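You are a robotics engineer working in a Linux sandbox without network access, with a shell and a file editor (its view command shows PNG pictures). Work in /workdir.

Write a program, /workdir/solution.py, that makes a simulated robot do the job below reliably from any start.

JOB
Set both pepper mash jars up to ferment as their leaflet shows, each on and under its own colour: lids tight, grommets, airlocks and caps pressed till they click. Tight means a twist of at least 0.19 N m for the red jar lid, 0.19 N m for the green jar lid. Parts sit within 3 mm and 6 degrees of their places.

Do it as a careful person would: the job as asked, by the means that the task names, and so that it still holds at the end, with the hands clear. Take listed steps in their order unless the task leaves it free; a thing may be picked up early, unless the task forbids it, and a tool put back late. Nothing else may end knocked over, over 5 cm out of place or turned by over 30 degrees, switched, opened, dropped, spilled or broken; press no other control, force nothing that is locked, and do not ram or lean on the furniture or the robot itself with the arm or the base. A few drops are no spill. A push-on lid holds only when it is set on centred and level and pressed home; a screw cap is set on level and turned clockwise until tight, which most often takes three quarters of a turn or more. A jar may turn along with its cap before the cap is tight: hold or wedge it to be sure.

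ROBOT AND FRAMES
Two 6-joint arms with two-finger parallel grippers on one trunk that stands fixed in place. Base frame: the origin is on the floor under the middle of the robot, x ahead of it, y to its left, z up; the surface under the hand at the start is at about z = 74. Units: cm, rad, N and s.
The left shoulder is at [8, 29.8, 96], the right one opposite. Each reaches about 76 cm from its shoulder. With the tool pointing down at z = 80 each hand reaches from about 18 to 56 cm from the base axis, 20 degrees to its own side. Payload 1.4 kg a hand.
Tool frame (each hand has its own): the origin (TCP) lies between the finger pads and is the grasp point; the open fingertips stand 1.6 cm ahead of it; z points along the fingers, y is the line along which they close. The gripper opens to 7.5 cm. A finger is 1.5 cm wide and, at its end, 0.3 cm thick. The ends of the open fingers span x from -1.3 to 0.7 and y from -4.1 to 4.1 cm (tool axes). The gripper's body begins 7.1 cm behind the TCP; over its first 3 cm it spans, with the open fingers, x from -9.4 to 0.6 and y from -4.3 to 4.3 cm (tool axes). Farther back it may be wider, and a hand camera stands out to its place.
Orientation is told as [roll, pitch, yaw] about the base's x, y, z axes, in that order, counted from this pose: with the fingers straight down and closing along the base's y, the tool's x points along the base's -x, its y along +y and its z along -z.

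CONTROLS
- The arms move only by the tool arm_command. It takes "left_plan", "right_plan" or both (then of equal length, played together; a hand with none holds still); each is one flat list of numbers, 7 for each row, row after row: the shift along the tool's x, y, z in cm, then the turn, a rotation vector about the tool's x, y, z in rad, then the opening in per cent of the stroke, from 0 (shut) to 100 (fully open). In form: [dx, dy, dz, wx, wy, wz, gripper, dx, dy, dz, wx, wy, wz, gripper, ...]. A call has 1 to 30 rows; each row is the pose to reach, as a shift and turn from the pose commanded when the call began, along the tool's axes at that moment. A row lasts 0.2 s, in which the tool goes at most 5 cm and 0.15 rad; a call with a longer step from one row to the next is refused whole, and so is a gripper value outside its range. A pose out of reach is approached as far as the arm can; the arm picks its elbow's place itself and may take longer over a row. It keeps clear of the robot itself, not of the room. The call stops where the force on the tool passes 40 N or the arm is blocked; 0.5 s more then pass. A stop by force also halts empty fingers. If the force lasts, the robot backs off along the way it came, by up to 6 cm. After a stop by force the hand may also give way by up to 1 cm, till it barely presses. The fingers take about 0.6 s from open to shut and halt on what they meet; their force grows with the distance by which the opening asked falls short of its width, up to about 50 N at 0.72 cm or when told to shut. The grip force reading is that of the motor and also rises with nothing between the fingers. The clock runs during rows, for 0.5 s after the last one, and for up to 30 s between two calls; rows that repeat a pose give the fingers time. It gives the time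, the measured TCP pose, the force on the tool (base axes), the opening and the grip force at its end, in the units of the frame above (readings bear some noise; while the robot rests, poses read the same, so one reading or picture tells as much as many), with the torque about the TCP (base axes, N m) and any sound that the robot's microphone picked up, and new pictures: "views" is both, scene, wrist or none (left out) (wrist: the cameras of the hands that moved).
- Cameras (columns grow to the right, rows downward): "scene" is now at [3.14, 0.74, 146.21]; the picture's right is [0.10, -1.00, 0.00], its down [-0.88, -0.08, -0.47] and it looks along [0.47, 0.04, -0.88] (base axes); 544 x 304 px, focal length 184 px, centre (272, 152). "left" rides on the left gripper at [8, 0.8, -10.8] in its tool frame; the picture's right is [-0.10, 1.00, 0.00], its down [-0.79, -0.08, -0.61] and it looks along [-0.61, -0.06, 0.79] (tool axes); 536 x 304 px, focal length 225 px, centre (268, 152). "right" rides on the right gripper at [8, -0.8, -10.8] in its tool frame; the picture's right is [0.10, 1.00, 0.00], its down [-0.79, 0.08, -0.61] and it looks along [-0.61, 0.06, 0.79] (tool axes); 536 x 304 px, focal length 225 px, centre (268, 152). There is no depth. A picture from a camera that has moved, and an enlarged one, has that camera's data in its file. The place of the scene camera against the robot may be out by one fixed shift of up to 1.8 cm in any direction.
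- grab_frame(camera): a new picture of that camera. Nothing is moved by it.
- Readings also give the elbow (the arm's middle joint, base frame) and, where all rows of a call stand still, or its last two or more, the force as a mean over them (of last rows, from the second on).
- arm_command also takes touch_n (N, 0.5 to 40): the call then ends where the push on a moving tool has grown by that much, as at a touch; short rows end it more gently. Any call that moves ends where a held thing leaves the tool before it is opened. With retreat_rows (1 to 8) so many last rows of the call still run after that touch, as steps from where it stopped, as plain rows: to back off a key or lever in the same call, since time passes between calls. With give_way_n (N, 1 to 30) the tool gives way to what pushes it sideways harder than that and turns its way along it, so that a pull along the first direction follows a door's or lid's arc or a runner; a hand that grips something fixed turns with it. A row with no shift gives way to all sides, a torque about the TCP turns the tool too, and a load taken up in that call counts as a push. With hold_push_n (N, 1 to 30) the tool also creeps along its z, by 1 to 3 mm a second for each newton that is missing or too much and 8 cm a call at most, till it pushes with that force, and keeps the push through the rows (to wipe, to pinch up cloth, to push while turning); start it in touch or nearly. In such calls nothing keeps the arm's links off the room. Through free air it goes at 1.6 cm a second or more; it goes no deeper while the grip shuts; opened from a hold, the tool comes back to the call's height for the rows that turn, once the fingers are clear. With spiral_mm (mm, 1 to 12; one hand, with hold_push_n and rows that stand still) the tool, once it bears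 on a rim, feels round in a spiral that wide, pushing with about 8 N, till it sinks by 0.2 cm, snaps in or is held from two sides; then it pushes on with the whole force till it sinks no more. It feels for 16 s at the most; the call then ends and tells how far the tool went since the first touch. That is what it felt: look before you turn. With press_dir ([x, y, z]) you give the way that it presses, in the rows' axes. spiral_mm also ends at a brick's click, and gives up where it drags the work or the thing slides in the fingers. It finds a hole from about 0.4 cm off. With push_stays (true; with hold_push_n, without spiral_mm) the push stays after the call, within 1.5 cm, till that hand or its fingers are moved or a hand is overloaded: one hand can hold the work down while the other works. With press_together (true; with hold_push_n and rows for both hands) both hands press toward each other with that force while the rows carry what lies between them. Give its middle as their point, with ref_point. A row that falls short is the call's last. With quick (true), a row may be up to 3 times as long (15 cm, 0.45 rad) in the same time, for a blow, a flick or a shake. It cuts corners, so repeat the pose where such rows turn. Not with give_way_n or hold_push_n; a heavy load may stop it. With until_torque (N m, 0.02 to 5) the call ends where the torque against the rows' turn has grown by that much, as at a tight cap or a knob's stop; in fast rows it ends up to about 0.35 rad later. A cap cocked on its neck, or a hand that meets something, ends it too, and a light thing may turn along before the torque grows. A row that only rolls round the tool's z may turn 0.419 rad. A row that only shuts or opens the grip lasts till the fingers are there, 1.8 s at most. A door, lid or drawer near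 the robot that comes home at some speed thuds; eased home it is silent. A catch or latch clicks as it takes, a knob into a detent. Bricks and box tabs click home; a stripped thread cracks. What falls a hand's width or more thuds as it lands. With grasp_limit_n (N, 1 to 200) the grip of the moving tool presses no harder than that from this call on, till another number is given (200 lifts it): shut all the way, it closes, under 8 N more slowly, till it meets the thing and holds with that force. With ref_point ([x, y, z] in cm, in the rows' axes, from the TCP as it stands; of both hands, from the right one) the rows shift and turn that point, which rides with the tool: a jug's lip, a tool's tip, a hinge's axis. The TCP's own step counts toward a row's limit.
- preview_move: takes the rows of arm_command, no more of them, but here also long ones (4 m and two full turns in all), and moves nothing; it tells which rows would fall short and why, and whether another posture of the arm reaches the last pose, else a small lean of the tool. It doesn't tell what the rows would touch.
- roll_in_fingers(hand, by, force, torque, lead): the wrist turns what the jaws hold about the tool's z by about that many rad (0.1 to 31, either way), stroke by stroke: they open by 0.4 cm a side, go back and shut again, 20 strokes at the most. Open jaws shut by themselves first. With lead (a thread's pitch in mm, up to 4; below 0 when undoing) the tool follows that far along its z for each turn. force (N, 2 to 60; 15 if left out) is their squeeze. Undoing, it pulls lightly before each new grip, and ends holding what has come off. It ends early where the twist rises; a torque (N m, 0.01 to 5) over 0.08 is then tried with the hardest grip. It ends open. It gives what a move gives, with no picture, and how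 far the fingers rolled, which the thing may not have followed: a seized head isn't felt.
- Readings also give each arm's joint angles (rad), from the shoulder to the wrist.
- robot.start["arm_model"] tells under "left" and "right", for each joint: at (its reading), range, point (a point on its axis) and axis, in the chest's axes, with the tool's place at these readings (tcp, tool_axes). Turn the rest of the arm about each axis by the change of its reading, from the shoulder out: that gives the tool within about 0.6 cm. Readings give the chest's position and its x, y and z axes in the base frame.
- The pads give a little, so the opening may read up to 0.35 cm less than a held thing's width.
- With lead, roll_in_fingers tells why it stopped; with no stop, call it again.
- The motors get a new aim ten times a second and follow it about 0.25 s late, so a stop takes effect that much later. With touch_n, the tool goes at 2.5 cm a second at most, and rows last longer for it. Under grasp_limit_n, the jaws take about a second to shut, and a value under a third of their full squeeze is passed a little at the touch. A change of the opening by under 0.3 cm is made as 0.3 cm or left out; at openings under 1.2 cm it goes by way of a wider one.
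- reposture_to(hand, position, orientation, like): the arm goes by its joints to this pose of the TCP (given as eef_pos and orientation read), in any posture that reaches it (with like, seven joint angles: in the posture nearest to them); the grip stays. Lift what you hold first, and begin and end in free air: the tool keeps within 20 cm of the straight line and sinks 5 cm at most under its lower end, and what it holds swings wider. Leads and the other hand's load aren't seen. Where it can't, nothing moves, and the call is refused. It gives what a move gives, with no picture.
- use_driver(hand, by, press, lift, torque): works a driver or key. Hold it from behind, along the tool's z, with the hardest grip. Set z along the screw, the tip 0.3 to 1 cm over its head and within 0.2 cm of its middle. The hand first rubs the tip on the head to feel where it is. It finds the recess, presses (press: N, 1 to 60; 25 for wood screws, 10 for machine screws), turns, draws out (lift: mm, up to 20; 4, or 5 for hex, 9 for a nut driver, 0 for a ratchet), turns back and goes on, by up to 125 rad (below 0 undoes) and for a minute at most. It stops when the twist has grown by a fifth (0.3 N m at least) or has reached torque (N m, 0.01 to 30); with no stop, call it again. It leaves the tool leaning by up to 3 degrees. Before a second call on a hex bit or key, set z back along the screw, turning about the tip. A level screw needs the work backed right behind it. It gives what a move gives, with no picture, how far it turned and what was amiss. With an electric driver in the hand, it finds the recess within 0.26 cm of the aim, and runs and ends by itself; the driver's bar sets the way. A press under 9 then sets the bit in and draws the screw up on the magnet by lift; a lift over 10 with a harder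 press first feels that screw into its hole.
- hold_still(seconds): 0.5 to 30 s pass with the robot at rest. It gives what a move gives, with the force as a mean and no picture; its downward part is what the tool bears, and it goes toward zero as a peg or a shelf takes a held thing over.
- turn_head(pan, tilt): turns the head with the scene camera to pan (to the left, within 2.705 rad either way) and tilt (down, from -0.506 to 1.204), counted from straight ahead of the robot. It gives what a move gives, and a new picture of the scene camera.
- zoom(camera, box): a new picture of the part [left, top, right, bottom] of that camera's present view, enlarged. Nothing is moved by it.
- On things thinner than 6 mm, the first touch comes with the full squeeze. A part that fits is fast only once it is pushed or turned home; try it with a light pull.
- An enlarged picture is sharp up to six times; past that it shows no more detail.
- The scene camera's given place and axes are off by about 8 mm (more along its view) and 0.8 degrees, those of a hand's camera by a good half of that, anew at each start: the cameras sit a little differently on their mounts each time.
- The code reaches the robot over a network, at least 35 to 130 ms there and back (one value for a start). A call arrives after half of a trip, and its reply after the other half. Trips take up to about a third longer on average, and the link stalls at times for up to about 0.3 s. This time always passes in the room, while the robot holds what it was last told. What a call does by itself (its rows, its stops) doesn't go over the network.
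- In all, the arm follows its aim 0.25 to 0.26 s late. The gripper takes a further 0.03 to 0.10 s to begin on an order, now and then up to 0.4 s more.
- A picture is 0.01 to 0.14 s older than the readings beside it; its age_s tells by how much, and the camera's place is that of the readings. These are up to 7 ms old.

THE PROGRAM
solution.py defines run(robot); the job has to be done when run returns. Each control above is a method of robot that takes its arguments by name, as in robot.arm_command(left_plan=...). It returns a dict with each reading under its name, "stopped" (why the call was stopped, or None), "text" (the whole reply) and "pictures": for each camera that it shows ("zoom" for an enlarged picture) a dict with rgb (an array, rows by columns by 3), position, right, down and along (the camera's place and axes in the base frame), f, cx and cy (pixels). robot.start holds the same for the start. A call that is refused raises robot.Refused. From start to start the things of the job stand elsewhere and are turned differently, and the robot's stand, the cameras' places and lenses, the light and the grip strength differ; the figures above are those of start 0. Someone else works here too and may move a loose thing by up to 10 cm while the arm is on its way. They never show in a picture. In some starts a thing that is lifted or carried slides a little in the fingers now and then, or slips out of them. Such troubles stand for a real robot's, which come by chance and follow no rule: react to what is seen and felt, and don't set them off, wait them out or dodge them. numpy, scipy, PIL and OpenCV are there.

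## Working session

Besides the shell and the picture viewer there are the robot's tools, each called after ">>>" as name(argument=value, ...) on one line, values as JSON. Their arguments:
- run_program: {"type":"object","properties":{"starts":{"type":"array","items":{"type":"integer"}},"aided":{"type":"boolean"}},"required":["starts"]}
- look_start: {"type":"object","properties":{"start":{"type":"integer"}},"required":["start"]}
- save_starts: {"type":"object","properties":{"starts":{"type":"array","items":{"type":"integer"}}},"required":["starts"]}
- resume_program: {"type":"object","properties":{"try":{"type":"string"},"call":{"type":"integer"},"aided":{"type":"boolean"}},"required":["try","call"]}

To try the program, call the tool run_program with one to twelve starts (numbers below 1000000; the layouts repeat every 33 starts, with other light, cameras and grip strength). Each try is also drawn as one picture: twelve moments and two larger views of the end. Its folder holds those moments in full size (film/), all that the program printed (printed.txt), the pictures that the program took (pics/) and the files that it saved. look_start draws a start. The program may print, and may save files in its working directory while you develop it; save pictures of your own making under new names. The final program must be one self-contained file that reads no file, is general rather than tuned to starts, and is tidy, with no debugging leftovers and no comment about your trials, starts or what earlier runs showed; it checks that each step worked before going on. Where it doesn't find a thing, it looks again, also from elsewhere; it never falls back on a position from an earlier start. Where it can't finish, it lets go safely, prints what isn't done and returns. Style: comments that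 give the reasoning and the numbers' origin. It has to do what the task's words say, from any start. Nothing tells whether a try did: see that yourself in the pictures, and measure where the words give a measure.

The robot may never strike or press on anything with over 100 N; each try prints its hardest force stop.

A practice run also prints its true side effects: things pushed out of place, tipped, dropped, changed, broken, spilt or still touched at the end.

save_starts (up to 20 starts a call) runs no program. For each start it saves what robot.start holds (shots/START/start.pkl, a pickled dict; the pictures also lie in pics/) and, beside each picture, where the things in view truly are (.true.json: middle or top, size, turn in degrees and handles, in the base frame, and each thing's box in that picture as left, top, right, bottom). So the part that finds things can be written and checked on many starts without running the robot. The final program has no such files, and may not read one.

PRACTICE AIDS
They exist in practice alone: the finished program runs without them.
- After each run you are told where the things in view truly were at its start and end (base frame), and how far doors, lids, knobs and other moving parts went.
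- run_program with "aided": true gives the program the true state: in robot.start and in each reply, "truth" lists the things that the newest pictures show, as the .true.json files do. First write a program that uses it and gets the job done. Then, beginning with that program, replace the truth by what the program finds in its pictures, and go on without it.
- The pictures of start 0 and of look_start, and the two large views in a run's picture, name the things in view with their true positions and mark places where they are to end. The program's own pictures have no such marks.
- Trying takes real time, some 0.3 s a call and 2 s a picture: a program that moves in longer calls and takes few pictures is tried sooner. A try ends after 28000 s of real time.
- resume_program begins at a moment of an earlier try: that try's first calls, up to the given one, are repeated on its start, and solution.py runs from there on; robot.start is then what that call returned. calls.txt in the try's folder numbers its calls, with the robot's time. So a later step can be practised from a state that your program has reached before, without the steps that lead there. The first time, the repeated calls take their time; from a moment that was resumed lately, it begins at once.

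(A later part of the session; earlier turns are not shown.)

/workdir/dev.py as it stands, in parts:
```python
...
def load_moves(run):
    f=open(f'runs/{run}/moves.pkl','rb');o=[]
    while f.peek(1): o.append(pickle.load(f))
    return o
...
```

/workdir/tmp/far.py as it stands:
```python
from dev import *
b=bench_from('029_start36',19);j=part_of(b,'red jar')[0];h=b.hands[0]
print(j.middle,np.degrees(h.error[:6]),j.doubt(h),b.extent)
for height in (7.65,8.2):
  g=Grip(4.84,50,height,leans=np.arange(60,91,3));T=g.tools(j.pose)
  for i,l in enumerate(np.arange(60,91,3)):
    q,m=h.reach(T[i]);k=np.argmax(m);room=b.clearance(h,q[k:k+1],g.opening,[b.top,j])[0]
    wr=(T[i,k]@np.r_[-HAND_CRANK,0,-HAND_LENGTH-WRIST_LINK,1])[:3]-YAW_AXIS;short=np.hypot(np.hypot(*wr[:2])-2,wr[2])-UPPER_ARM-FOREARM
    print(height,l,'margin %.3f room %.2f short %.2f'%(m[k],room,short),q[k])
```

>>> run_program(starts=[36,69,102,39,42,45,72,75,78,74,76,79], aided=true)

```text
start 36: the program ran to its end; ended at 289 s after 266 calls; force stops 0; side effects: none; picture: runs/030_start36/film.png
truly, at the start (base frame, cm): jar stand middle [63.1, 9.8, 75.6], turned -94.0 degrees; red mash jar middle [80.0, 40.8, 78.6], turned 142.0 degrees; glass weight middle [53.0, 42.5, 75.1], turned 119.0 degrees; white airlock bell middle [50.3, 35.9, 75.5], turned -79.0 degrees; green mash jar middle [41.8, 19.1, 78.6], turned 18.0 degrees; glass weight middle [49.6, 6.3, 75.1], turned 158.0 degrees; white airlock bell middle [67.1, -11.3, 75.5], turned -35.0 degrees; red jar lid middle [50.8, 21.1, 74.9], turned 148.0 degrees; red grommet middle [43.5, 35.4, 74.8], turned 100.0 degrees; red airlock middle [67.7, 27.2, 75.7], turned 112.0 degrees; red airlock cap middle [56.0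, 32.1, 74.8], turned 83.0 degrees; green jar lid middle [51.3, -8.9, 74.9], turned -177.0 degrees; green grommet middle [53.3, 13.9, 74.8], turned 130.0 degrees; green airlock middle [44.7, -18.2, 75.7], turned 35.0 degrees; green airlock cap middle [44.1, -10.6, 74.8], turned -65.0 degrees; airlock rack middle [64.0, 38.5, 75.2], turned -90.0 degrees
truly, at the end (base frame, cm): jar stand middle [63.0, 9.8, 75.6], turned -94.0 degrees; red mash jar middle [64.1, 15.5, 79.8], turned 176.0 degrees; glass weight middle [63.2, 4.1, 82.1], turned 80.0 degrees; white airlock bell middle [50.3, 35.9, 75.5], turned -79.0 degrees; green mash jar middle [63.3, 4.0, 79.8], turned -3.0 degrees; glass weight middle [64.4, 15.6, 82.1], turned 173.0 degrees; white airlock bell middle [67.1, -11.3, 75.5], turned -35.0 degrees; red jar lid middle [50.8, 21.1, 74.9], turned 148.0 degrees; red grommet middle [43.5, 35.4, 74.8], turned 100.0 degrees; red airlock middle [67.7, 27.2, 75.7], turned 112.0 degrees; red airlock cap middle [56.0, 32.1, 74.8], turned 83.0 degrees; green jar lid middle [51.3, -8.9, 74.9], turned -177.0 degrees; green grommet middle [53.3, 13.9, 74.8], turned 130.0 degrees; green airlock middle [44.7, -18.2, 75.7], turned 35.0 degrees; green airlock cap middle [44.1, -10.6, 74.8], turned -65.0 degrees
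red jar: the red jar is out of reach

start 69: the program ran to its end; ended at 289 s after 238 calls; force stops 0; side effects: none; picture: runs/030_start69/film.png
truly, at the start (base frame, cm): jar stand middle [63.1, 9.8, 75.6], turned -94.0 degrees; red mash jar middle [80.0, 40.8, 78.6], turned 142.0 degrees; glass weight middle [53.0, 42.5, 75.1], turned 119.0 degrees; white airlock bell middle [50.3, 35.9, 75.5], turned -79.0 degrees; green mash jar middle [41.8, 19.1, 78.6], turned 18.0 degrees; glass weight middle [49.6, 6.3, 75.1], turned 158.0 degrees; white airlock bell middle [67.1, -11.3, 75.5], turned -35.0 degrees; red jar lid middle [50.8, 21.1, 74.9], turned 148.0 degrees; red grommet middle [43.5, 35.4, 74.8], turned 100.0 degrees; red airlock middle [67.7, 27.2, 75.7], turned 112.0 degrees; red airlock cap middle [56.0, 32.1, 74.8], turned 83.0 degrees; green jar lid middle [51.3, -8.9, 74.9], turned -177.0 degrees; green grommet middle [53.3, 13.9, 74.8], turned 130.0 degrees; green airlock middle [44.7, -18.2, 75.7], turned 35.0 degrees; green airlock cap middle [44.1, -10.6, 74.8], turned -65.0 degrees; airlock rack middle [64.0, -18.5, 75.2], turned -90.0 degrees
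truly, at the end (base frame, cm): jar stand middle [63.1, 9.8, 75.6], turned -94.0 degrees; red mash jar middle [80.0, 40.8, 78.6], turned 142.0 degrees; glass weight middle [53.0, 42.5, 75.1], turned 119.0 degrees; white airlock bell middle [50.3, 35.9, 75.5], turned -79.0 degrees; green mash jar middle [63.2, 4.0, 79.8], turned -4.0 degrees; glass weight middle [63.4, 4.1, 82.1], turned 167.0 degrees; white airlock bell middle [67.1, -11.3, 75.5], turned -35.0 degrees; red jar lid middle [50.8, 21.1, 74.9], turned 148.0 degrees; red grommet middle [43.5, 35.4, 74.8], turned 100.0 degrees; red airlock middle [67.7, 27.2, 75.7], turned 112.0 degrees; red airlock cap middle [56.0, 32.1, 74.8], turned 83.0 degrees; green jar lid middle [51.3, -8.9, 74.9], turned -177.0 degrees; green grommet middle [53.3, 13.9, 74.8], turned 130.0 degrees; green airlock middle [44.7, -18.2, 75.7], turned 35.0 degrees; green airlock cap middle [44.1, -10.6, 74.8], turned -65.0 degrees
red jar: the red jar is out of reach
red jar: the red jar is out of reach
red jar: the red jar is out of reach
red jar: the red jar is out of reach
red jar: the red jar is out of reach
red jar: the red jar is out of reach
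green jar: the fingers missed the green jar
Not done: the jar of the red jar
Not done: the weight of the red jar

start 102: the program ran to its end; ended at 279 s after 247 calls; force stops 0; side effects: none; picture: runs/030_start102/film.png
truly, at the start (base frame, cm): jar stand middle [63.1, 9.8, 75.6], turned -94.0 degrees; red mash jar middle [80.0, 40.8, 78.6], turned 142.0 degrees; glass weight middle [53.0, 42.5, 75.1], turned 119.0 degrees; green mash jar middle [41.8, 19.1, 78.6], turned 18.0 degrees; glass weight middle [49.6, 6.3, 75.1], turned 158.0 degrees; white airlock bell middle [67.1, -11.3, 75.5], turned -35.0 degrees; red jar lid middle [50.8, 21.1, 74.9], turned 148.0 degrees; red grommet middle [43.5, 35.4, 74.8], turned 100.0 degrees; red airlock middle [67.7, 27.2, 75.7], turned 112.0 degrees; red airlock cap middle [56.0, 32.1, 74.8], turned 83.0 degrees; green jar lid middle [51.3, -8.9, 74.9], turned -177.0 degrees; green grommet middle [53.3, 13.9, 74.8], turned 130.0 degrees; green airlock middle [44.7, -18.2, 75.7], turned 35.0 degrees; green airlock cap middle [44.1, -10.6, 74.8], turned -65.0 degrees
truly, at the end (base frame, cm): jar stand middle [63.1, 9.8, 75.6], turned -94.0 degrees; red mash jar middle [64.1, 15.5, 79.8], turned 176.0 degrees; glass weight middle [63.4, 4.1, 82.1], turned 80.0 degrees; white airlock bell middle [50.3, 35.9, 75.5], turned -79.0 degrees; green mash jar middle [63.3, 4.0, 79.8], turned -2.0 degrees; glass weight middle [64.1, 15.5, 82.1], turned 174.0 degrees; white airlock bell middle [67.1, -11.3, 75.5], turned -35.0 degrees; red jar lid middle [50.8, 21.1, 74.9], turned 148.0 degrees; red grommet middle [43.5, 35.4, 74.8], turned 100.0 degrees; red airlock middle [67.7, 27.2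, 75.7], turned 112.0 degrees; red airlock cap middle [56.0, 32.1, 74.8], turned 83.0 degrees; green jar lid middle [51.3, -8.9, 74.9], turned -177.0 degrees; green grommet middle [53.3, 13.9, 74.8], turned 130.0 degrees; green airlock middle [44.7, -18.2, 75.7], turned 35.0 degrees; green airlock cap middle [44.1, -10.6, 74.8], turned -65.0 degrees

start 39: the program ran to its end; ended at 249 s after 212 calls; force stops 0; side effects: none; picture: runs/030_start39/film.png
truly, at the start (base frame, cm): jar stand middle [46.5, 4.0, 75.6], turned -91.0 degrees; red mash jar middle [62.2, 33.5, 78.6], turned -138.0 degrees; glass weight middle [30.6, 20.4, 75.1], turned -32.0 degrees; white airlock bell middle [41.4, 30.9, 75.5], turned -93.0 degrees; green mash jar middle [68.7, -22.1, 78.6], turned -65.0 degrees; glass weight middle [29.1, 1.7, 75.1], turned 81.0 degrees; white airlock bell middle [32.7, -25.6, 75.5], turned 127.0 degrees; red jar lid middle [39.6, 25.2, 74.9], turned -4.0 degrees; red grommet middle [32.9, 26.1, 74.8], turned 180.0 degrees; red airlock middle [48.4, 24.3, 75.7], turned -115.0 degrees; red airlock cap middle [33.9, 8.1, 74.8], turned 71.0 degrees; green jar lid middle [41.5, -12.7, 74.9], turned -163.0 degrees; green grommet middle [30.2, -4.9, 74.8], turned 69.0 degrees; green airlock middle [52.8, -29.8, 75.7], turned -45.0 degrees; green airlock cap middle [29.6, -15.4, 74.8], turned 20.0 degrees; airlock rack middle [49.0, 33.5, 75.2], turned -90.0 degrees
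truly, at the end (base frame, cm): jar stand middle [46.5, 4.0, 75.6], turned -91.0 degrees; red mash jar middle [47.1, 9.8, 79.8], turned -179.0 degrees; glass weight middle [47.1, 9.7, 82.1], turned -51.0 degrees; white airlock bell middle [41.4, 30.9, 75.5], turned -93.0 degrees; green mash jar middle [47.0, -1.9, 79.8], turned -91.0 degrees; glass weight middle [47.0, -1.9, 82.1], turned 50.0 degrees; white airlock bell middle [32.7, -25.6, 75.5], turned 127.0 degrees; red jar lid middle [39.6, 25.2, 74.9], turned -4.0 degrees; red grommet middle [32.9, 26.1, 74.8], turned 180.0 degrees; red airlock middle [48.4, 24.3, 75.7], turned -115.0 degrees; red airlock cap middle [33.9, 8.1, 74.8], turned 71.0 degrees; green jar lid middle [41.5, -12.7, 74.9], turned -163.0 degrees; green grommet middle [30.2, -4.9, 74.8], turned 69.0 degrees; green airlock middle [52.8, -29.8, 75.7], turned -45.0 degrees; green airlock cap middle [29.6, -15.4, 74.8], turned 20.0 degrees; airlock rack middle [49.0, 33.5, 75.2], turned -90.0 degrees

start 42: the program ran to its end; ended at 293 s after 268 calls; force stops 0; side effects: none; picture: runs/030_start42/film.png
truly, at the start (base frame, cm): jar stand middle [58.0, -1.9, 75.6], turned -97.0 degrees; red mash jar middle [62.7, 23.2, 78.6], turned 2.0 degrees; glass weight middle [41.3, -5.9, 75.1], turned 159.0 degrees; white airlock bell middle [36.3, 15.4, 75.5], turned -54.0 degrees; green mash jar middle [51.5, -24.5, 78.6], turned -94.0 degrees; glass weight middle [34.0, -6.4, 75.1], turned 172.0 degrees; white airlock bell middle [41.8, 3.1, 75.5], turned -79.0 degrees; red jar lid middle [45.2, 28.0, 74.9], turned 99.0 degrees; red grommet middle [36.3, 35.8, 74.8], turned -99.0 degrees; red airlock middle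 [78.7, 30.1, 75.7], turned -125.0 degrees; red airlock cap middle [37.1, 23.2, 74.8], turned 61.0 degrees; green jar lid middle [42.3, -20.3, 74.9], turned -71.0 degrees; green grommet middle [39.0, 10.8, 74.8], turned 85.0 degrees; green airlock middle [71.1, -22.8, 75.7], turned -6.0 degrees; green airlock cap middle [45.6, 8.4, 74.8], turned -174.0 degrees; airlock rack middle [59.0, 33.5, 75.2], turned -90.0 degrees
truly, at the end (base frame, cm): jar stand middle [58.0, -1.9, 75.6], turned -97.0 degrees; red mash jar middle [59.2, 3.8, 79.8], turned -8.0 degrees; glass weight middle [59.3, 3.8, 82.1], turned 163.0 degrees; white airlock bell middle [36.3, 15.4, 75.5], turned -54.0 degrees; green mash jar middle [57.8, -7.8, 79.8], turned -7.0 degrees; glass weight middle [58.0, -7.8, 82.1], turned 141.0 degrees; white airlock bell middle [41.8, 3.1, 75.5], turned -79.0 degrees; red jar lid middle [45.2, 28.0, 74.9], turned 99.0 degrees; red grommet middle [36.3, 35.8, 74.8], turned -99.0 degrees; red airlock middle [78.7, 30.1, 75.7], turned -125.0 degrees; red airlock cap middle [37.1, 23.2, 74.8], turned 61.0 degrees; green jar lid middle [42.3, -20.3, 74.9], turned -71.0 degrees; green grommet middle [39.0, 10.8, 74.8], turned 85.0 degrees; green airlock middle [71.1, -22.8, 75.7], turned -6.0 degrees; green airlock cap middle [45.6, 8.4, 74.8], turned -174.0 degrees
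red jar: the fingers missed the red jar

start 45: the program ran to its end; ended at 226 s after 214 calls; force stops 0; side effects: none; picture: runs/030_start45/film.png
truly, at the start (base frame, cm): jar stand middle [51.5, 14.9, 75.6], turned -88.0 degrees; red mash jar middle [33.4, 33.4, 78.6], turned 81.0 degrees; glass weight middle [51.5, 31.3, 75.1], turned 7.0 degrees; white airlock bell middle [38.1, 9.0, 75.5], turned -174.0 degrees; green mash jar middle [59.4, -7.7, 78.6], turned -96.0 degrees; glass weight middle [30.3, -22.7, 75.1], turned -179.0 degrees; white airlock bell middle [48.4, -11.9, 75.5], turned -20.0 degrees; red jar lid middle [32.3, 8.1, 74.9], turned -82.0 degrees; red grommet middle [33.0, 20.8, 74.8], turned 27.0 degrees; red airlock middle [60.2, 43.0, 75.7], turned 97.0 degrees; red airlock cap middle [32.2, 41.1, 74.8], turned -165.0 degrees; green jar lid middle [37.3, -0.9, 74.9], turned 39.0 degrees; green grommet middle [36.5, -11.3, 74.8], turned 67.0 degrees; green airlock middle [46.5, -4.7, 75.7], turned -49.0 degrees; green airlock cap middle [45.7, -19.8, 74.8], turned -19.0 degrees; airlock rack middle [54.0, 38.5, 75.2], turned -90.0 degrees
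truly, at the end (base frame, cm): jar stand middle [51.5, 14.9, 75.6], turned -88.0 degrees; red mash jar middle [51.8, 20.7, 79.8], turned 91.0 degrees; glass weight middle [51.9, 20.7, 82.1], turned -9.0 degrees; white airlock bell middle [38.1, 9.0, 75.5], turned -174.0 degrees; green mash jar middle [52.2, 9.1, 79.8], turned -90.0 degrees; glass weight middle [52.1, 9.3, 82.1], turned -117.0 degrees; white airlock bell middle [48.4, -11.9, 75.5], turned -20.0 degrees; red jar lid middle [32.3, 8.1, 74.9], turned -82.0 degrees; red grommet middle [33.0, 20.8, 74.8], turned 27.0 degrees; red airlock middle [60.2, 43.0, 75.7], turned 97.0 degrees; red airlock cap middle [32.2, 41.1, 74.8], turned -165.0 degrees; green jar lid middle [37.3, -0.9, 74.9], turned 39.0 degrees; green grommet middle [36.5, -11.3, 74.8], turned 67.0 degrees; green airlock middle [46.5, -4.7, 75.7], turned -49.0 degrees; green airlock cap middle [45.7, -19.8, 74.8], turned -19.0 degrees

start 72: the program ran to its end; ended at 255 s after 204 calls; force stops 0; side effects: none; picture: runs/030_start72/film.png
truly, at the start (base frame, cm): jar stand middle [46.5, 4.0, 75.6], turned -91.0 degrees; red mash jar middle [62.2, 33.5, 78.6], turned -138.0 degrees; glass weight middle [30.6, 20.4, 75.1], turned -32.0 degrees; white airlock bell middle [41.4, 30.9, 75.5], turned -93.0 degrees; green mash jar middle [68.7, -22.1, 78.6], turned -65.0 degrees; glass weight middle [29.1, 1.7, 75.1], turned 81.0 degrees; white airlock bell middle [32.7, -25.6, 75.5], turned 127.0 degrees; red jar lid middle [39.6, 25.2, 74.9], turned -4.0 degrees; red grommet middle [32.9, 26.1, 74.8], turned 180.0 degrees; red airlock middle [48.4, 24.3, 75.7], turned -115.0 degrees; red airlock cap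 middle [33.9, 8.1, 74.8], turned 71.0 degrees; green jar lid middle [41.5, -12.7, 74.9], turned -163.0 degrees; green grommet middle [30.2, -4.9, 74.8], turned 69.0 degrees; green airlock middle [52.8, -29.8, 75.7], turned -45.0 degrees; green airlock cap middle [29.6, -15.4, 74.8], turned 20.0 degrees; airlock rack middle [49.0, 33.5, 75.2], turned -90.0 degrees
truly, at the end (base frame, cm): jar stand middle [46.5, 4.0, 75.6], turned -91.0 degrees; red mash jar middle [47.2, 9.8, 79.8], turned 178.0 degrees; glass weight middle [47.2, 9.8, 82.1], turned -59.0 degrees; white airlock bell middle [41.4, 30.9, 75.5], turned -93.0 degrees; green mash jar middle [47.1, -1.9, 79.8], turned -90.0 degrees; glass weight middle [47.0, -1.9, 82.1], turned 49.0 degrees; white airlock bell middle [32.7, -25.6, 75.5], turned 127.0 degrees; red jar lid middle [39.6, 25.2, 74.9], turned -4.0 degrees; red grommet middle [32.9, 26.1, 74.8], turned 180.0 degrees; red airlock middle [48.4, 24.3, 75.7], turned -115.0 degrees; red airlock cap middle [33.9, 8.1, 74.8], turned 71.0 degrees; green jar lid middle [41.5, -12.7, 74.9], turned -163.0 degrees; green grommet middle [30.2, -4.9, 74.8], turned 69.0 degrees; green airlock middle [52.8, -29.8, 75.7], turned -45.0 degrees; green airlock cap middle [29.6, -15.4, 74.8], turned 20.0 degrees; airlock rack middle [49.0, 33.5, 75.2], turned -90.0 degrees

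start 75: the program ran to its end; ended at 260 s after 250 calls; force stops 0; side effects: none; picture: runs/030_start75/film.png
truly, at the start (base frame, cm): jar stand middle [58.0, -1.9, 75.6], turned -97.0 degrees; red mash jar middle [62.7, 23.2, 78.6], turned 2.0 degrees; glass weight middle [41.3, -5.9, 75.1], turned 159.0 degrees; white airlock bell middle [36.3, 15.4, 75.5], turned -54.0 degrees; green mash jar middle [51.5, -24.5, 78.6], turned -94.0 degrees; glass weight middle [34.0, -6.4, 75.1], turned 172.0 degrees; white airlock bell middle [41.8, 3.1, 75.5], turned -79.0 degrees; red jar lid middle [45.2, 28.0, 74.9], turned 99.0 degrees; red grommet middle [36.3, 35.8, 74.8], turned -99.0 degrees; red airlock middle [78.7, 30.1, 75.7], turned -125.0 degrees; red airlock cap middle [37.1, 23.2, 74.8], turned 61.0 degrees; green jar lid middle [42.3, -20.3, 74.9], turned -71.0 degrees; green grommet middle [39.0, 10.8, 74.8], turned 85.0 degrees; green airlock middle [71.1, -22.8, 75.7], turned -6.0 degrees; green airlock cap middle [45.6, 8.4, 74.8], turned -174.0 degrees; airlock rack middle [63.0, -23.3, 75.2], turned -80.0 degrees
truly, at the end (base frame, cm): jar stand middle [58.0, -1.9, 75.6], turned -97.0 degrees; red mash jar middle [59.2, 3.8, 79.8], turned -8.0 degrees; glass weight middle [59.0, 3.7, 82.1], turned 180.0 degrees; white airlock bell middle [36.3, 15.4, 75.5], turned -54.0 degrees; green mash jar middle [57.8, -7.8, 79.8], turned -7.0 degrees; glass weight middle [57.9, -7.8, 82.1], turned -169.0 degrees; white airlock bell middle [41.8, 3.1, 75.5], turned -79.0 degrees; red jar lid middle [45.2, 28.0, 74.9], turned 99.0 degrees; red grommet middle [36.3, 35.8, 74.8], turned -99.0 degrees; red airlock middle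 [78.7, 30.1, 75.7], turned -125.0 degrees; red airlock cap middle [37.1, 23.2, 74.8], turned 61.0 degrees; green jar lid middle [42.3, -20.3, 74.9], turned -71.0 degrees; green grommet middle [39.0, 10.8, 74.8], turned 85.0 degrees; green airlock middle [71.1, -22.8, 75.7], turned -6.0 degrees; green airlock cap middle [45.6, 8.4, 74.8], turned -174.0 degrees

start 78: the program ran to its end; ended at 226 s after 213 calls; force stops 0; side effects: none; picture: runs/030_start78/film.png
truly, at the start (base frame, cm): jar stand middle [51.5, 14.9, 75.6], turned -88.0 degrees; red mash jar middle [33.4, 33.4, 78.6], turned 81.0 degrees; glass weight middle [51.5, 31.3, 75.1], turned 7.0 degrees; white airlock bell middle [38.1, 9.0, 75.5], turned -174.0 degrees; green mash jar middle [59.4, -7.7, 78.6], turned -96.0 degrees; glass weight middle [30.3, -22.7, 75.1], turned -179.0 degrees; white airlock bell middle [48.4, -11.9, 75.5], turned -20.0 degrees; red jar lid middle [32.3, 8.1, 74.9], turned -82.0 degrees; red grommet middle [33.0, 20.8, 74.8], turned 27.0 degrees; red airlock middle [60.2, 43.0, 75.7], turned 97.0 degrees; red airlock cap middle [32.2, 41.1, 74.8], turned -165.0 degrees; green jar lid middle [37.3, -0.9, 74.9], turned 39.0 degrees; green grommet middle [36.5, -11.3, 74.8], turned 67.0 degrees; green airlock middle [46.5, -4.7, 75.7], turned -49.0 degrees; green airlock cap middle [45.7, -19.8, 74.8], turned -19.0 degrees; airlock rack middle [54.0, 38.5, 75.2], turned -90.0 degrees
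truly, at the end (base frame, cm): jar stand middle [51.5, 14.9, 75.6], turned -88.0 degrees; red mash jar middle [51.8, 20.8, 79.8], turned 92.0 degrees; glass weight middle [51.9, 20.7, 82.1], turned -10.0 degrees; white airlock bell middle [38.1, 9.0, 75.5], turned -174.0 degrees; green mash jar middle [52.2, 9.2, 79.8], turned -89.0 degrees; glass weight middle [52.0, 9.3, 82.1], turned -112.0 degrees; white airlock bell middle [48.4, -11.9, 75.5], turned -20.0 degrees; red jar lid middle [32.3, 8.1, 74.9], turned -82.0 degrees; red grommet middle [33.0, 20.8, 74.8], turned 27.0 degrees; red airlock middle [60.2, 43.0, 75.7], turned 97.0 degrees; red airlock cap middle [32.2, 41.1, 74.8], turned -165.0 degrees; green jar lid middle [37.3, -0.9, 74.9], turned 39.0 degrees; green grommet middle [36.5, -11.3, 74.8], turned 67.0 degrees; green airlock middle [46.5, -4.7, 75.7], turned -49.0 degrees; green airlock cap middle [45.7, -19.8, 74.8], turned -19.0 degrees

start 74: the program ran to its end; ended at 433 s after 419 calls; force stops 0; side effects: none; picture: runs/030_start74/film.png
truly, at the start (base frame, cm): jar stand middle [50.1, 7.0, 75.6], turned -49.0 degrees; red mash jar middle [49.9, 25.0, 78.6], turned 153.0 degrees; glass weight middle [31.8, 20.1, 75.1], turned -95.0 degrees; white airlock bell middle [40.7, 38.7, 75.5], turned 18.0 degrees; green mash jar middle [53.4, -14.9, 78.6], turned 34.0 degrees; glass weight middle [31.3, 3.0, 75.1], turned -101.0 degrees; white airlock bell middle [44.6, -19.2, 75.5], turned 152.0 degrees; red jar lid middle [39.4, 26.5, 74.9], turned 23.0 degrees; red grommet middle [69.9, 31.0, 74.8], turned 67.0 degrees; red airlock middle [58.6, 29.7, 75.7], turned -97.0 degrees; red airlock cap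 middle [35.1, 35.2, 74.8], turned -92.0 degrees; green jar lid middle [38.7, -10.9, 74.9], turned 79.0 degrees; green grommet middle [28.7, -5.0, 74.8], turned 117.0 degrees; green airlock middle [62.9, -28.4, 75.7], turned 109.0 degrees; green airlock cap middle [38.8, -22.1, 74.8], turned -178.0 degrees; airlock rack middle [53.9, 33.5, 75.2], turned -91.0 degrees
truly, at the end (base frame, cm): jar stand middle [50.1, 7.0, 75.6], turned -49.0 degrees; red mash jar middle [46.8, 11.8, 79.8], turned 129.0 degrees; glass weight middle [46.9, 12.0, 82.1], turned -112.0 degrees; white airlock bell middle [40.7, 38.7, 75.5], turned 18.0 degrees; green mash jar middle [54.4, 2.9, 79.8], turned 40.0 degrees; glass weight middle [54.2, 2.9, 82.1], turned -70.0 degrees; white airlock bell middle [44.6, -19.2, 75.5], turned 152.0 degrees; red jar lid middle [39.4, 26.5, 74.9], turned 23.0 degrees; red grommet middle [69.9, 31.0, 74.8], turned 67.0 degrees; red airlock middle [58.6, 29.7, 75.7], turned -97.0 degrees; red airlock cap middle [35.1, 35.2, 74.8], turned -92.0 degrees; green jar lid middle [38.7, -10.9, 74.9], turned 79.0 degrees; green grommet middle [28.7, -5.0, 74.8], turned 117.0 degrees; green airlock middle [62.9, -28.4, 75.7], turned 109.0 degrees; green airlock cap middle [38.8, -22.1, 74.8], turned -178.0 degrees
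green jar: stopped in row 4 (left hand): the held thing left the tool; the commanded pose is now the measured one
red weight: the weight doesn't come to the middle
red weight: the fingers missed the weight
red weight: the fingers missed the weight
red weight: the fingers missed the weight
red weight: the fingers missed the weight
red weight: the fingers missed the weight
Not done: the weight of the red jar

start 76: the program ran to its end; ended at 254 s after 232 calls; force stops 0; side effects: none; picture: runs/030_start76/film.png
truly, at the start (base frame, cm): jar stand middle [60.4, 5.2, 75.6], turned 88.0 degrees; red mash jar middle [37.9, 27.6, 78.6], turned -156.0 degrees; glass weight middle [35.3, 10.7, 75.1], turned -79.0 degrees; white airlock bell middle [47.8, -0.5, 75.5], turned 57.0 degrees; green mash jar middle [73.8, -24.2, 78.6], turned 72.0 degrees; glass weight middle [50.8, -13.4, 75.1], turned -79.0 degrees; white airlock bell middle [43.4, -6.0, 75.5], turned 37.0 degrees; red jar lid middle [36.0, -5.7, 74.9], turned 78.0 degrees; red grommet middle [61.9, -13.5, 74.8], turned -100.0 degrees; red airlock middle [70.7, 30.7, 75.7], turned 82.0 degrees; red airlock cap middle [48.4, 34.7, 74.8], turned 101.0 degrees; green jar lid middle [43.3, 6.4, 74.9], turned 101.0 degrees; green grommet middle [51.0, 4.5, 74.8], turned 174.0 degrees; green airlock middle [48.8, -22.0, 75.7], turned -159.0 degrees; green airlock cap middle [40.5, -21.8, 74.8], turned 150.0 degrees; airlock rack middle [59.0, 33.5, 75.2], turned -90.0 degrees
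truly, at the end (base frame, cm): jar stand middle [60.4, 5.2, 75.6], turned 88.0 degrees; red mash jar middle [59.5, -0.7, 79.8], turned 179.0 degrees; glass weight middle [59.9, 11.1, 82.1], turned -119.0 degrees; white airlock bell middle [47.8, -0.5, 75.5], turned 57.0 degrees; green mash jar middle [60.0, 11.0, 79.8], turned 86.0 degrees; glass weight middle [59.8, -0.8, 82.1], turned -70.0 degrees; white airlock bell middle [43.4, -6.0, 75.5], turned 37.0 degrees; red jar lid middle [36.0, -5.7, 74.9], turned 78.0 degrees; red grommet middle [61.9, -13.5, 74.8], turned -100.0 degrees; red airlock middle [70.7, 30.7, 75.7], turned 82.0 degrees; red airlock cap middle [48.4, 34.7, 74.8], turned 101.0 degrees; green jar lid middle [43.3, 6.4, 74.9], turned 101.0 degrees; green grommet middle [51.0, 4.5, 74.8], turned 174.0 degrees; green airlock middle [48.8, -22.0, 75.7], turned -159.0 degrees; green airlock cap middle [40.5, -21.8, 74.8], turned 150.0 degrees
green weight: the weight is not where it should be

start 79: the program ran to its end; ended at 253 s after 224 calls; force stops 0; side effects: none; picture: runs/030_start79/film.png
truly, at the start (base frame, cm): jar stand middle [57.9, 4.7, 75.6], turned -97.0 degrees; red mash jar middle [52.8, 22.0, 78.6], turned -11.0 degrees; glass weight middle [50.6, 36.7, 75.1], turned 22.0 degrees; white airlock bell middle [48.1, 4.6, 75.5], turned 7.0 degrees; green mash jar middle [67.7, -21.9, 78.6], turned -137.0 degrees; glass weight middle [51.4, -21.8, 75.1], turned -122.0 degrees; white airlock bell middle [60.7, -10.7, 75.5], turned 1.0 degrees; red jar lid middle [61.9, 25.5, 74.9], turned 72.0 degrees; red grommet middle [45.1, 33.0, 74.8], turned 172.0 degrees; red airlock middle [38.2,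 40.6, 75.7], turned 123.0 degrees; red airlock cap middle [37.6, 28.6, 74.8], turned 135.0 degrees; green jar lid middle [43.4, 14.3, 74.9], turned 53.0 degrees; green grommet middle [38.6, -3.9, 74.8], turned 94.0 degrees; green airlock middle [41.7, -23.5, 75.7], turned 90.0 degrees; green airlock cap middle [51.9, -11.8, 74.8], turned -127.0 degrees; airlock rack middle [59.0, 33.5, 75.2], turned -90.0 degrees
truly, at the end (base frame, cm): jar stand middle [57.9, 4.7, 75.6], turned -97.0 degrees; red mash jar middle [59.2, 10.4, 79.8], turned -7.0 degrees; glass weight middle [59.1, 10.4, 82.1], turned -3.0 degrees; white airlock bell middle [48.1, 4.6, 75.5], turned 7.0 degrees; green mash jar middle [57.8, -1.1, 79.8], turned -98.0 degrees; glass weight middle [57.8, -1.1, 82.1], turned -99.0 degrees; white airlock bell middle [60.7, -10.7, 75.5], turned 1.0 degrees; red jar lid middle [61.9, 25.5, 74.9], turned 72.0 degrees; red grommet middle [45.1, 33.0, 74.8], turned 172.0 degrees; red airlock middle [38.2, 40.6, 75.7], turned 123.0 degrees; red airlock cap middle [37.6, 28.6, 74.8], turned 135.0 degrees; green jar lid middle [43.4, 14.3, 74.9], turned 53.0 degrees; green grommet middle [38.6, -3.9, 74.8], turned 94.0 degrees; green airlock middle [41.7, -23.5, 75.7], turned 90.0 degrees; green airlock cap middle [51.9, -11.8, 74.8], turned -127.0 degrees
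```

```bash
cd /workdir && grep -H "^REL" runs/030_start*/log.txt | cut -c10-; grep -H TROUBLE runs/030_start*/log.txt | cut -c10-200
```

```text
start102/log.txt:REL False lean 40 y [0.3 1. ] [0, 0, 6.1, 1] [0, 0, 5.8, 0] [0, 0, 5.8, 0]
start102/log.txt:REL True lean 44 y [0.3 0.9] [0, 0, 7.0, 1] [0, 0, 7.0, 1] [1, 1, 5.8, 0] [1, 1, 5.8, 0]
start36/log.txt:REL False lean 39 y [0.3 1. ] [0, 0, 6.6, 2] [3, 1, 5.8, 0] [3, 1, 5.8, 0]
start36/log.txt:REL True lean 44 y [0.4 0.9] [-1, 0, 6.2, 1] [-1, 0, 6.2, 1] [-1, 1, 5.8, 0] [-1, 1, 5.8, 0]
start39/log.txt:REL False lean 35 y [-0.7  0.7] [0, 0, 6.5, 1] [0, -1, 5.8, 0] [0, -1, 5.8, 0]
start39/log.txt:REL True lean 20 y [-0.6  0.8] [0, 0, 5.9, 1] [0, 0, 5.9, 1] [0, 0, 5.8, 0] [0, 0, 5.8, 0]
start42/log.txt:REL False lean 45 y [-0.5  0.9] [0, 0, 6.3, 0] [1, 0, 5.8, 0] [1, 0, 5.8, 0]
start42/log.txt:REL True lean 30 y [-0.4  0.9] [0, 0, 6.4, 0] [1, 1, 6.5, 0] [2, 0, 5.8, 0] [2, 0, 5.8, 0]
start45/log.txt:REL False lean 20 y [0.2 1. ] [0, 0, 6.3, 1] [1, 0, 5.8, 0] [1, 0, 5.8, 0]
start45/log.txt:REL True lean 44 y [0.4 0.9] [0, 1, 6.8, 0] [0, 1, 6.8, 0] [-1, 2, 5.8, 0] [-1, 2, 5.8, 0]
start69/log.txt:REL True lean 55 y [-0.5  0.8] [0, 0, 6.8, 1] [-1, -1, 6.7, 1] [2, 1, 5.8, 0] [2, 1, 5.8, 0]
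start72/log.txt:REL False lean 35 y [-0.7  0.8] [0, 0, 6.3, 0] [0, 0, 5.8, 0] [0, 0, 5.8, 0]
start72/log.txt:REL True lean 21 y [-0.6  0.8] [-1, 0, 5.9, 0] [-1, 0, 5.9, 0] [-1, 0, 5.8, 0] [-1, 0, 5.8, 0]
start74/log.txt:REL True lean 28 y [0.4 0.9] [0, 0, 6.6, 0] [0, 0, 6.6, 0] [-2, 0, 5.8, 0] [-2, 0, 5.8, 0]
start75/log.txt:REL False lean 39 y [0.4 0.9] [1, 0, 6.7, 0] [-2, -1, 5.8, 0] [-2, -1, 5.8, 0]
start75/log.txt:REL True lean 49 y [0.6 0.8] [0, 1, 6.3, 1] [0, 1, 6.3, 1] [1, 0, 5.8, 0] [1, 0, 5.8, 0]
start76/log.txt:REL False lean 45 y [-0.5  0.9] [1, 1, 6.6, 0] [3, -1, 5.8, 0] [3, -1, 5.8, 0]
start76/log.txt:REL True lean 30 y [0.3 0.9] [-1, 0, 6.2, 1] [-1, 1, 6.1, 1] [-1, 1, 5.8, 0] [-1, 1, 5.8, 0]
start78/log.txt:REL False lean 20 y [0.2 1. ] [1, -1, 6.0, 0] [1, -1, 5.8, 0] [1, -1, 5.8, 0]
start78/log.txt:REL True lean 40 y [0.4 0.9] [-1, 0, 6.7, 0] [-1, 0, 6.7, 0] [-2, 1, 5.8, 0] [-2, 1, 5.8, 0]
start79/log.txt:REL False lean 35 y [0.3 0.9] [0, 0, 5.8, 1] [-1, 0, 5.8, 0] [-1, 0, 5.8, 0]
start79/log.txt:REL True lean 40 y [-0.5  0.9] [0, 0, 6.1, 0] [0, 0, 6.1, 0] [0, 0, 5.8, 0] [0, 0, 5.8, 0]
start36/log.txt:TROUBLE the red jar is out of reach #17 call 27 ['bring', 'fetch', 'plan_move']
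start42/log.txt:TROUBLE the fingers missed the red jar #21 call 53 ['bring', 'fetch', 'pick_up', 'pick_up', 'close_on', 'close_on']
start69/log.txt:TROUBLE the red jar is out of reach #17 call 26 ['bring', 'fetch', 'plan_move']
start69/log.txt:TROUBLE the red jar is out of reach #22 call 36 ['bring', 'fetch', 'plan_move']
start69/log.txt:TROUBLE the red jar is out of reach #27 call 46 ['bring', 'fetch', 'plan_move']
start69/log.txt:TROUBLE the red jar is out of reach #32 call 56 ['bring', 'fetch', 'plan_move']
start69/log.txt:TROUBLE the red jar is out of reach #37 call 66 ['bring', 'fetch', 'plan_move']
start69/log.txt:TROUBLE the red jar is out of reach #42 call 76 ['bring', 'fetch', 'plan_move']
start69/log.txt:TROUBLE the fingers missed the green jar #49 call 99 ['bring', 'fetch', 'pick_up', 'pick_up', 'close_on', 'close_on']
start74/log.txt:TROUBLE stopped in row 4 (left hand): the held thing left the tool; the commanded pose is now the measured one #29 call 84 ['bring', 'travel', 'follow', 'move', 'send', 'send'
start74/log.txt:TROUBLE the weight doesn't come to the middle #58 call 214 ['bring', 'centre']
start74/log.txt:TROUBLE the fingers missed the weight #65 call 239 ['bring', 'fetch', 'pick_up', 'pick_up', 'close_on', 'close_on']
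start74/log.txt:TROUBLE the fingers missed the weight #72 call 269 ['bring', 'fetch', 'pick_up', 'pick_up', 'close_on', 'close_on']
start74/log.txt:TROUBLE the fingers missed the weight #79 call 293 ['bring', 'fetch', 'pick_up', 'pick_up', 'close_on', 'close_on']
start74/log.txt:TROUBLE the fingers missed the weight #86 call 325 ['bring', 'fetch', 'pick_up', 'pick_up', 'close_on', 'close_on']
start74/log.txt:TROUBLE the fingers missed the weight #93 call 350 ['bring', 'fetch', 'pick_up', 'pick_up', 'close_on', 'close_on']
start76/log.txt:TROUBLE the weight is not where it should be #46 call 156 ['bring', 'fetch', 'pick_up', 'pick_up', 'see', 'see']
```

```bash
cd /workdir && sed -n '/== red weight/,/== green weight/p' runs/030_start74/log.txt | cut -c1-170 | head -50; head -24 runs/030_start69/log.txt | cut -c1-200
```

```text
== red weight t185 call 161
  pick weight [31.64 19.75 75.1 ] right [ 0.99 35.    0.    0.98] #42
    picked gap 1.33 hold err [-0.13 -0.28 -0.19 -0.34  1.55  0.06] t204
  at seat right lean 34 gap 1.33 stroke 0 r 58
  look t208 est [-0.25 -0.64] z 9.92 tilt 1.6 | true [-0.2 -0.7] z 9.80 tilt 1/0 #47 met 0.71 0.61
  look t211 est [ 0.08 -0.39] z 9.27 tilt 0.6 | true [ 0.1 -0.4] z 9.10 tilt 1/0 #48 met 0.72 0.62
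  look t213 est [-0.04 -0.03] z 9.24 tilt 0.6 | true [0. 0.] z 9.10 tilt 0/0 #49 met 0.72 0.60
  look t215 est [0.06 0.04] z 9.38 tilt 0.6 | true [0.1 0. ] z 9.30 tilt 0/0 #50 met 0.71 0.61
  sunk(aim 0, 1) True t217 est [ 0.   -0.17] z 8.34 tilt 1.2  
  look t219 est [ 0.05 -0.17] z 7.11 tilt 0.6 | true [ 0.1 -0.2] z 7.00 tilt 0/0 #51 met 0.68 0.53
  look t221 est [-0.07 -0.01] z 7.07 tilt 1.1 | true [0. 0.] z 6.90 tilt 1/0 #52 met 0.75 0.63
  look t223 est [ 0.09 -0.1 ] z 7.06 tilt 0.8 | true [ 0.1 -0.1] z 6.90 tilt 1/0 #53 met 0.69 0.60
  look t225 est [ 0.07 -0.1 ] z 7.06 tilt 1.1 | true [ 0.1 -0.1] z 6.90 tilt 1/0 #54 met 0.72 0.56
  look t227 est [ 0.01 -0.19] z 6.84 tilt 1.3 | true [ 0.  -0.2] z 6.70 tilt 1/0 #55 met 0.66 0.57
  look t230 est [ 0.05 -0.2 ] z 6.59 tilt 1.7 | true [ 0.1 -0.2] z 6.40 tilt 1/0 #56 met 0.74 0.57
  look t232 est [ 0.09 -0.18] z 6.56 tilt 2.3 | true [ 0.1 -0.2] z 6.30 tilt 2/0 #57 met 0.75 0.54
  look t234 est [ 0.14 -0.17] z 6.57 tilt 3.0 | true [ 0.2 -0.2] z 6.30 tilt 3/0 #58 met 0.72 0.57
TROUBLE the weight doesn't come to the middle #58 call 214 ['bring', 'centre']
survey #62 t244 missing []
== red weight t244 call 225
  pick weight [46.28 11.32 82.37] left [ 1.39 25.    0.    1.  ] #62
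TROUBLE the fingers missed the weight #65 call 239 ['bring', 'fetch', 'pick_up', 'pick_up', 'close_on', 'close_on']
survey #69 t269 missing []
== red weight t269 call 248
  pick weight [46.43 11.43 82.16] left [ 1.76 20.    0.    1.  ] #69
TROUBLE the fingers missed the weight #72 call 269 ['bring', 'fetch', 'pick_up', 'pick_up', 'close_on', 'close_on']
survey #76 t299 missing []
== red weight t299 call 278
  pick weight [46.46 11.54 82.16] left [ 2.18 20.    0.    1.  ] #76
TROUBLE the fingers missed the weight #79 call 293 ['bring', 'fetch', 'pick_up', 'pick_up', 'close_on', 'close_on']
survey #83 t322 missing []
== red weight t322 call 302
  pick weight [46.47 11.57 82.16] left [ 2.55 15.    0.    1.  ] #83
TROUBLE the fingers missed the weight #86 call 325 ['bring', 'fetch', 'pick_up', 'pick_up', 'close_on', 'close_on']
survey #90 t353 missing []
== red weight t353 call 334
  pick weight [46.52 11.55 82.16] left [ 2.97 20.    0.    1.  ] #90
TROUBLE the fingers missed the weight #93 call 350 ['bring', 'fetch', 'pick_up', 'pick_up', 'close_on', 'close_on']
survey #97 t377 missing []
== green weight t377 call 359
bearings #16 table [-0.78  0.29] stand err [array([1.4 , 0.76])] [array([-1.7,  1.5, -2.2,  1.7, -1. , -1.5]), array([ 0.1,  0.9, -1.8, -0.1,  0.1,  0.2])]
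== red jar t38 call 21
TROUBLE the red jar is out of reach #17 call 26 ['bring', 'fetch', 'plan_move']
survey #21 t52 missing []
== red jar t52 call 32
TROUBLE the red jar is out of reach #22 call 36 ['bring', 'fetch', 'plan_move']
survey #26 t66 missing []
== red jar t66 call 42
TROUBLE the red jar is out of reach #27 call 46 ['bring', 'fetch', 'plan_move']
survey #31 t79 missing []
== red jar t79 call 52
TROUBLE the red jar is out of reach #32 call 56 ['bring', 'fetch', 'plan_move']
survey #36 t91 missing []
== red jar t91 call 62
TROUBLE the red jar is out of reach #37 call 66 ['bring', 'fetch', 'plan_move']
survey #41 t103 missing []
== red jar t103 call 72
TROUBLE the red jar is out of reach #42 call 76 ['bring', 'fetch', 'plan_move']
survey #46 t115 missing []
== green jar t115 call 82
  pick green jar [42.47 19.63 78.58] left [ 0.95 45.    0.    0.94] #46
    jar yaw-hand: est 24.2 true 25.8
TROUBLE the fingers missed the green jar #49 call 99 ['bring', 'fetch', 'pick_up', 'pick_up', 'close_on', 'close_on']
survey #53 t148 missing []
```

```bash
cd /workdir && cat > tmp/a.py <<'E'
from dev import *
for run,t0,t1 in (('030_start42',55,75),('030_start69',125,140)):
  for m in load_moves(run):
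    if t0<m['t']<t1: print(run,m['t'],m['n'],m['who'],m['gap'],m['F'])
E
./py tmp/a.py; sed -n 1,8p runs/030_start42/log.txt | cut -c1-200; sed -n 48,58p runs/030_start42/calls.txt | cut -c1-200; cat tmp/far.py >/dev/null; sed -i "s/b=bench_from('029_start36',19)/import sys;b=bench_from(sys.argv[1],int(sys.argv[2]))/; s/for height in (7.65,8.2)/for height in (8.3,)/; s/np.arange(60,91,3)/np.arange(64,81,2)/g" tmp/far.py; ./py tmp/far.py 030_start69 18;./py tmp/far.py 030_start69 43; ./py tmp/far.py 030_start36 23
```

```text
030_start42 55.4 21 ['take_aim', 'jog', 'move'] 6.52 [3.0, 0.5, -0.1]
030_start42 56.4 21 ['take_aim', 'jog', 'move'] 6.52 [-4.7, 1.0, -0.3]
030_start42 57.4 21 ['take_aim', 'jog', 'move'] 6.52 [-5.0, 0.6, 0.0]
030_start42 58.4 21 ['take_aim', 'jog', 'move'] 6.52 [-2.3, 0.3, -0.4]
030_start42 59.4 21 ['take_aim', 'jog', 'move'] 6.52 [-0.4, 1.1, -0.9]
030_start42 60.6 21 ['take_aim', 'jog', 'move'] 6.53 [4.5, 0.4, -0.5]
030_start42 61.7 21 ['sink', 'jog', 'move'] 6.53 [-0.5, 0.7, -0.4]
030_start42 62.7 21 ['sink', 'jog', 'move'] 6.52 [-7.9, 0.7, -0.8]
030_start42 68.0 21 ['close_on', 'close_on', 'grip'] 0.5 [-5.0, 1.0, -0.8]
030_start42 69.3 21 ['close_on', 'close_on', 'grip'] 0.46 [0.6, -0.1, 0.5]
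030_start42 70.5 21 ['close_on', 'close_on', 'grip'] 6.52 [-4.4, 0.0, 0.9]
030_start42 71.9 21 ['glide', 'follow', 'move'] 6.52 [10.7, -0.6, -1.0]
030_start69 126.3 47 ['travel', 'follow', 'move'] 6.58 [-3.7, 0.6, 0.9]
030_start69 128.8 48 ['travel', 'follow', 'move'] 6.58 [-0.8, 0.7, 2.0]
030_start69 131.2 49 ['take_aim', 'jog', 'move'] 6.58 [-1.1, 1.3, -0.4]
030_start69 132.2 49 ['sink', 'jog', 'move'] 6.58 [-1.5, 0.9, -0.5]
030_start69 133.2 49 ['sink', 'jog', 'move'] 6.58 [-1.5, 0.7, 2.0]
030_start69 134.3 49 ['sink', 'jog', 'move'] 6.58 [-1.6, -1.2, 1.8]
030_start69 138.9 49 ['close_on', 'close_on', 'grip'] 0.0 [-1.0, -0.2, 1.8]
030_start69 139.8 49 ['close_on', 'close_on', 'grip'] 0.0 [-0.6, -0.1, 1.7]
bearings #16 table [1.17 1.74] stand err [array([ 0.42, -1.47])] [array([ 1.2,  0.3, -0.6, -1.4,  0.2,  0.4]), array([-0.9,  0.8, -1. ,  2.8,  2.1, -2.6])]
== red jar t36 call 21
  pick red jar [63.78 21.83 78.58] left [ 0.97 40.    0.    0.97] #16
    second look #18 [0.27]
    second look #20 [0.38]
    jar yaw-hand: est 18.5 true 8.2
TROUBLE the fingers missed the red jar #21 call 53 ['bring', 'fetch', 'pick_up', 'pick_up', 'close_on', 'close_on']
survey #25 t77 missing []
48 60.6 s arm_command
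49 61.7 s arm_command
50 62.7 s arm_command
51 68.0 s arm_command
52 69.3 s arm_command
53 70.5 s arm_command
54 71.9 s arm_command
55 75.5 s arm_command
56 77.3 s arm_command
57 77.4 s zoom
58 77.5 s zoom
[81.37 42.72 78.57] [-1.69  1.39 -2.18  1.71 -1.01 -1.46] 0.5156840615045138 [[ 37.   -25.  ]
 [102.5   49.25]]
8.3 64 margin -0.375 room 2.07 short 2.22 [-0.16  1.53  0.24  0.25  1.6   0.02]
8.3 66 margin -0.332 room 1.57 short 1.68 [-0.16  1.55  0.24  0.2   1.6   0.01]
8.3 68 margin -0.292 room 1.06 short 1.18 [-0.16  1.56  0.24  0.15  1.6   0.01]
8.3 70 margin -0.255 room 0.55 short 0.71 [-0.16  1.57  0.24  0.11  1.6   0.01]
8.3 72 margin -0.222 room 0.02 short 0.29 [-0.16  1.59  0.24  0.06  1.6   0.01]
8.3 74 margin 0.012 room -0.49 short -0.10 [-0.16  1.54  0.37 -0.06  1.6   0.01]
8.3 76 margin 0.050 room -0.96 short -0.45 [-0.16  1.49  0.5  -0.18  1.6   0.01]
8.3 78 margin 0.084 room -1.33 short -0.75 [-0.16  1.47  0.58 -0.27  1.6   0.01]
8.3 80 margin 0.112 room -1.49 short -1.01 [-0.16  1.46  0.64 -0.35  1.6   0.01]
[81.43 42.54 78.57] [-1.58  1.1  -1.83  1.56 -1.   -1.29] 0.48594203762695376 [[ 37.   -25.  ]
 [102.5   49.25]]
8.3 64 margin -0.377 room 2.05 short 2.24 [-0.16  1.53  0.24  0.25  1.61  0.02]
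8.3 66 margin -0.334 room 1.56 short 1.70 [-0.16  1.55  0.24  0.2   1.61  0.02]
8.3 68 margin -0.294 room 1.05 short 1.20 [-0.16  1.56  0.24  0.15  1.61  0.02]
8.3 70 margin -0.257 room 0.53 short 0.74 [-0.16  1.58  0.24  0.1   1.61  0.01]
8.3 72 margin -0.224 room 0.01 short 0.31 [-0.16  1.59  0.24  0.05  1.61  0.01]
8.3 74 margin 0.009 room -0.43 short -0.08 [-0.16  1.55  0.35 -0.05  1.61  0.01]
8.3 76 margin 0.047 room -0.83 short -0.42 [-0.16  1.5   0.5  -0.18  1.61  0.01]
8.3 78 margin 0.081 room -1.10 short -0.72 [-0.16  1.47  0.58 -0.27  1.61  0.01]
8.3 80 margin 0.110 room -1.16 short -0.98 [-0.16  1.46  0.63 -0.35  1.61  0.01]
[81.1  42.64 78.57] [-1.87  0.8  -0.95  0.76 -0.99 -1.46] 0.19738960612312784 [[ 36.75 -27.25]
 [101.75  46.75]]
8.3 64 margin -0.353 room 2.08 short 1.93 [-0.16  1.53  0.24  0.25  1.6   0.01]
8.3 66 margin -0.310 room 1.58 short 1.40 [-0.16  1.55  0.24  0.2   1.6   0.01]
8.3 68 margin -0.270 room 1.07 short 0.89 [-0.16  1.56  0.24  0.15  1.6   0.01]
8.3 70 margin -0.233 room 0.55 short 0.43 [-0.16  1.57  0.24  0.11  1.6   0.01]
8.3 72 margin 0.000 room 0.05 short 0.00 [-0.16  1.58  0.26  0.05  1.6   0.01]
8.3 74 margin 0.043 room -0.43 short -0.39 [-0.16  1.49  0.49 -0.12  1.6   0.01]
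8.3 76 margin 0.082 room -0.85 short -0.73 [-0.16  1.46  0.58 -0.22  1.6   0.01]
8.3 78 margin 0.115 room -1.16 short -1.03 [-0.16  1.44  0.64 -0.3   1.6   0.01]
8.3 80 margin 0.144 room -1.24 short -1.29 [-0.16  1.44  0.69 -0.38  1.6   0.01]
```

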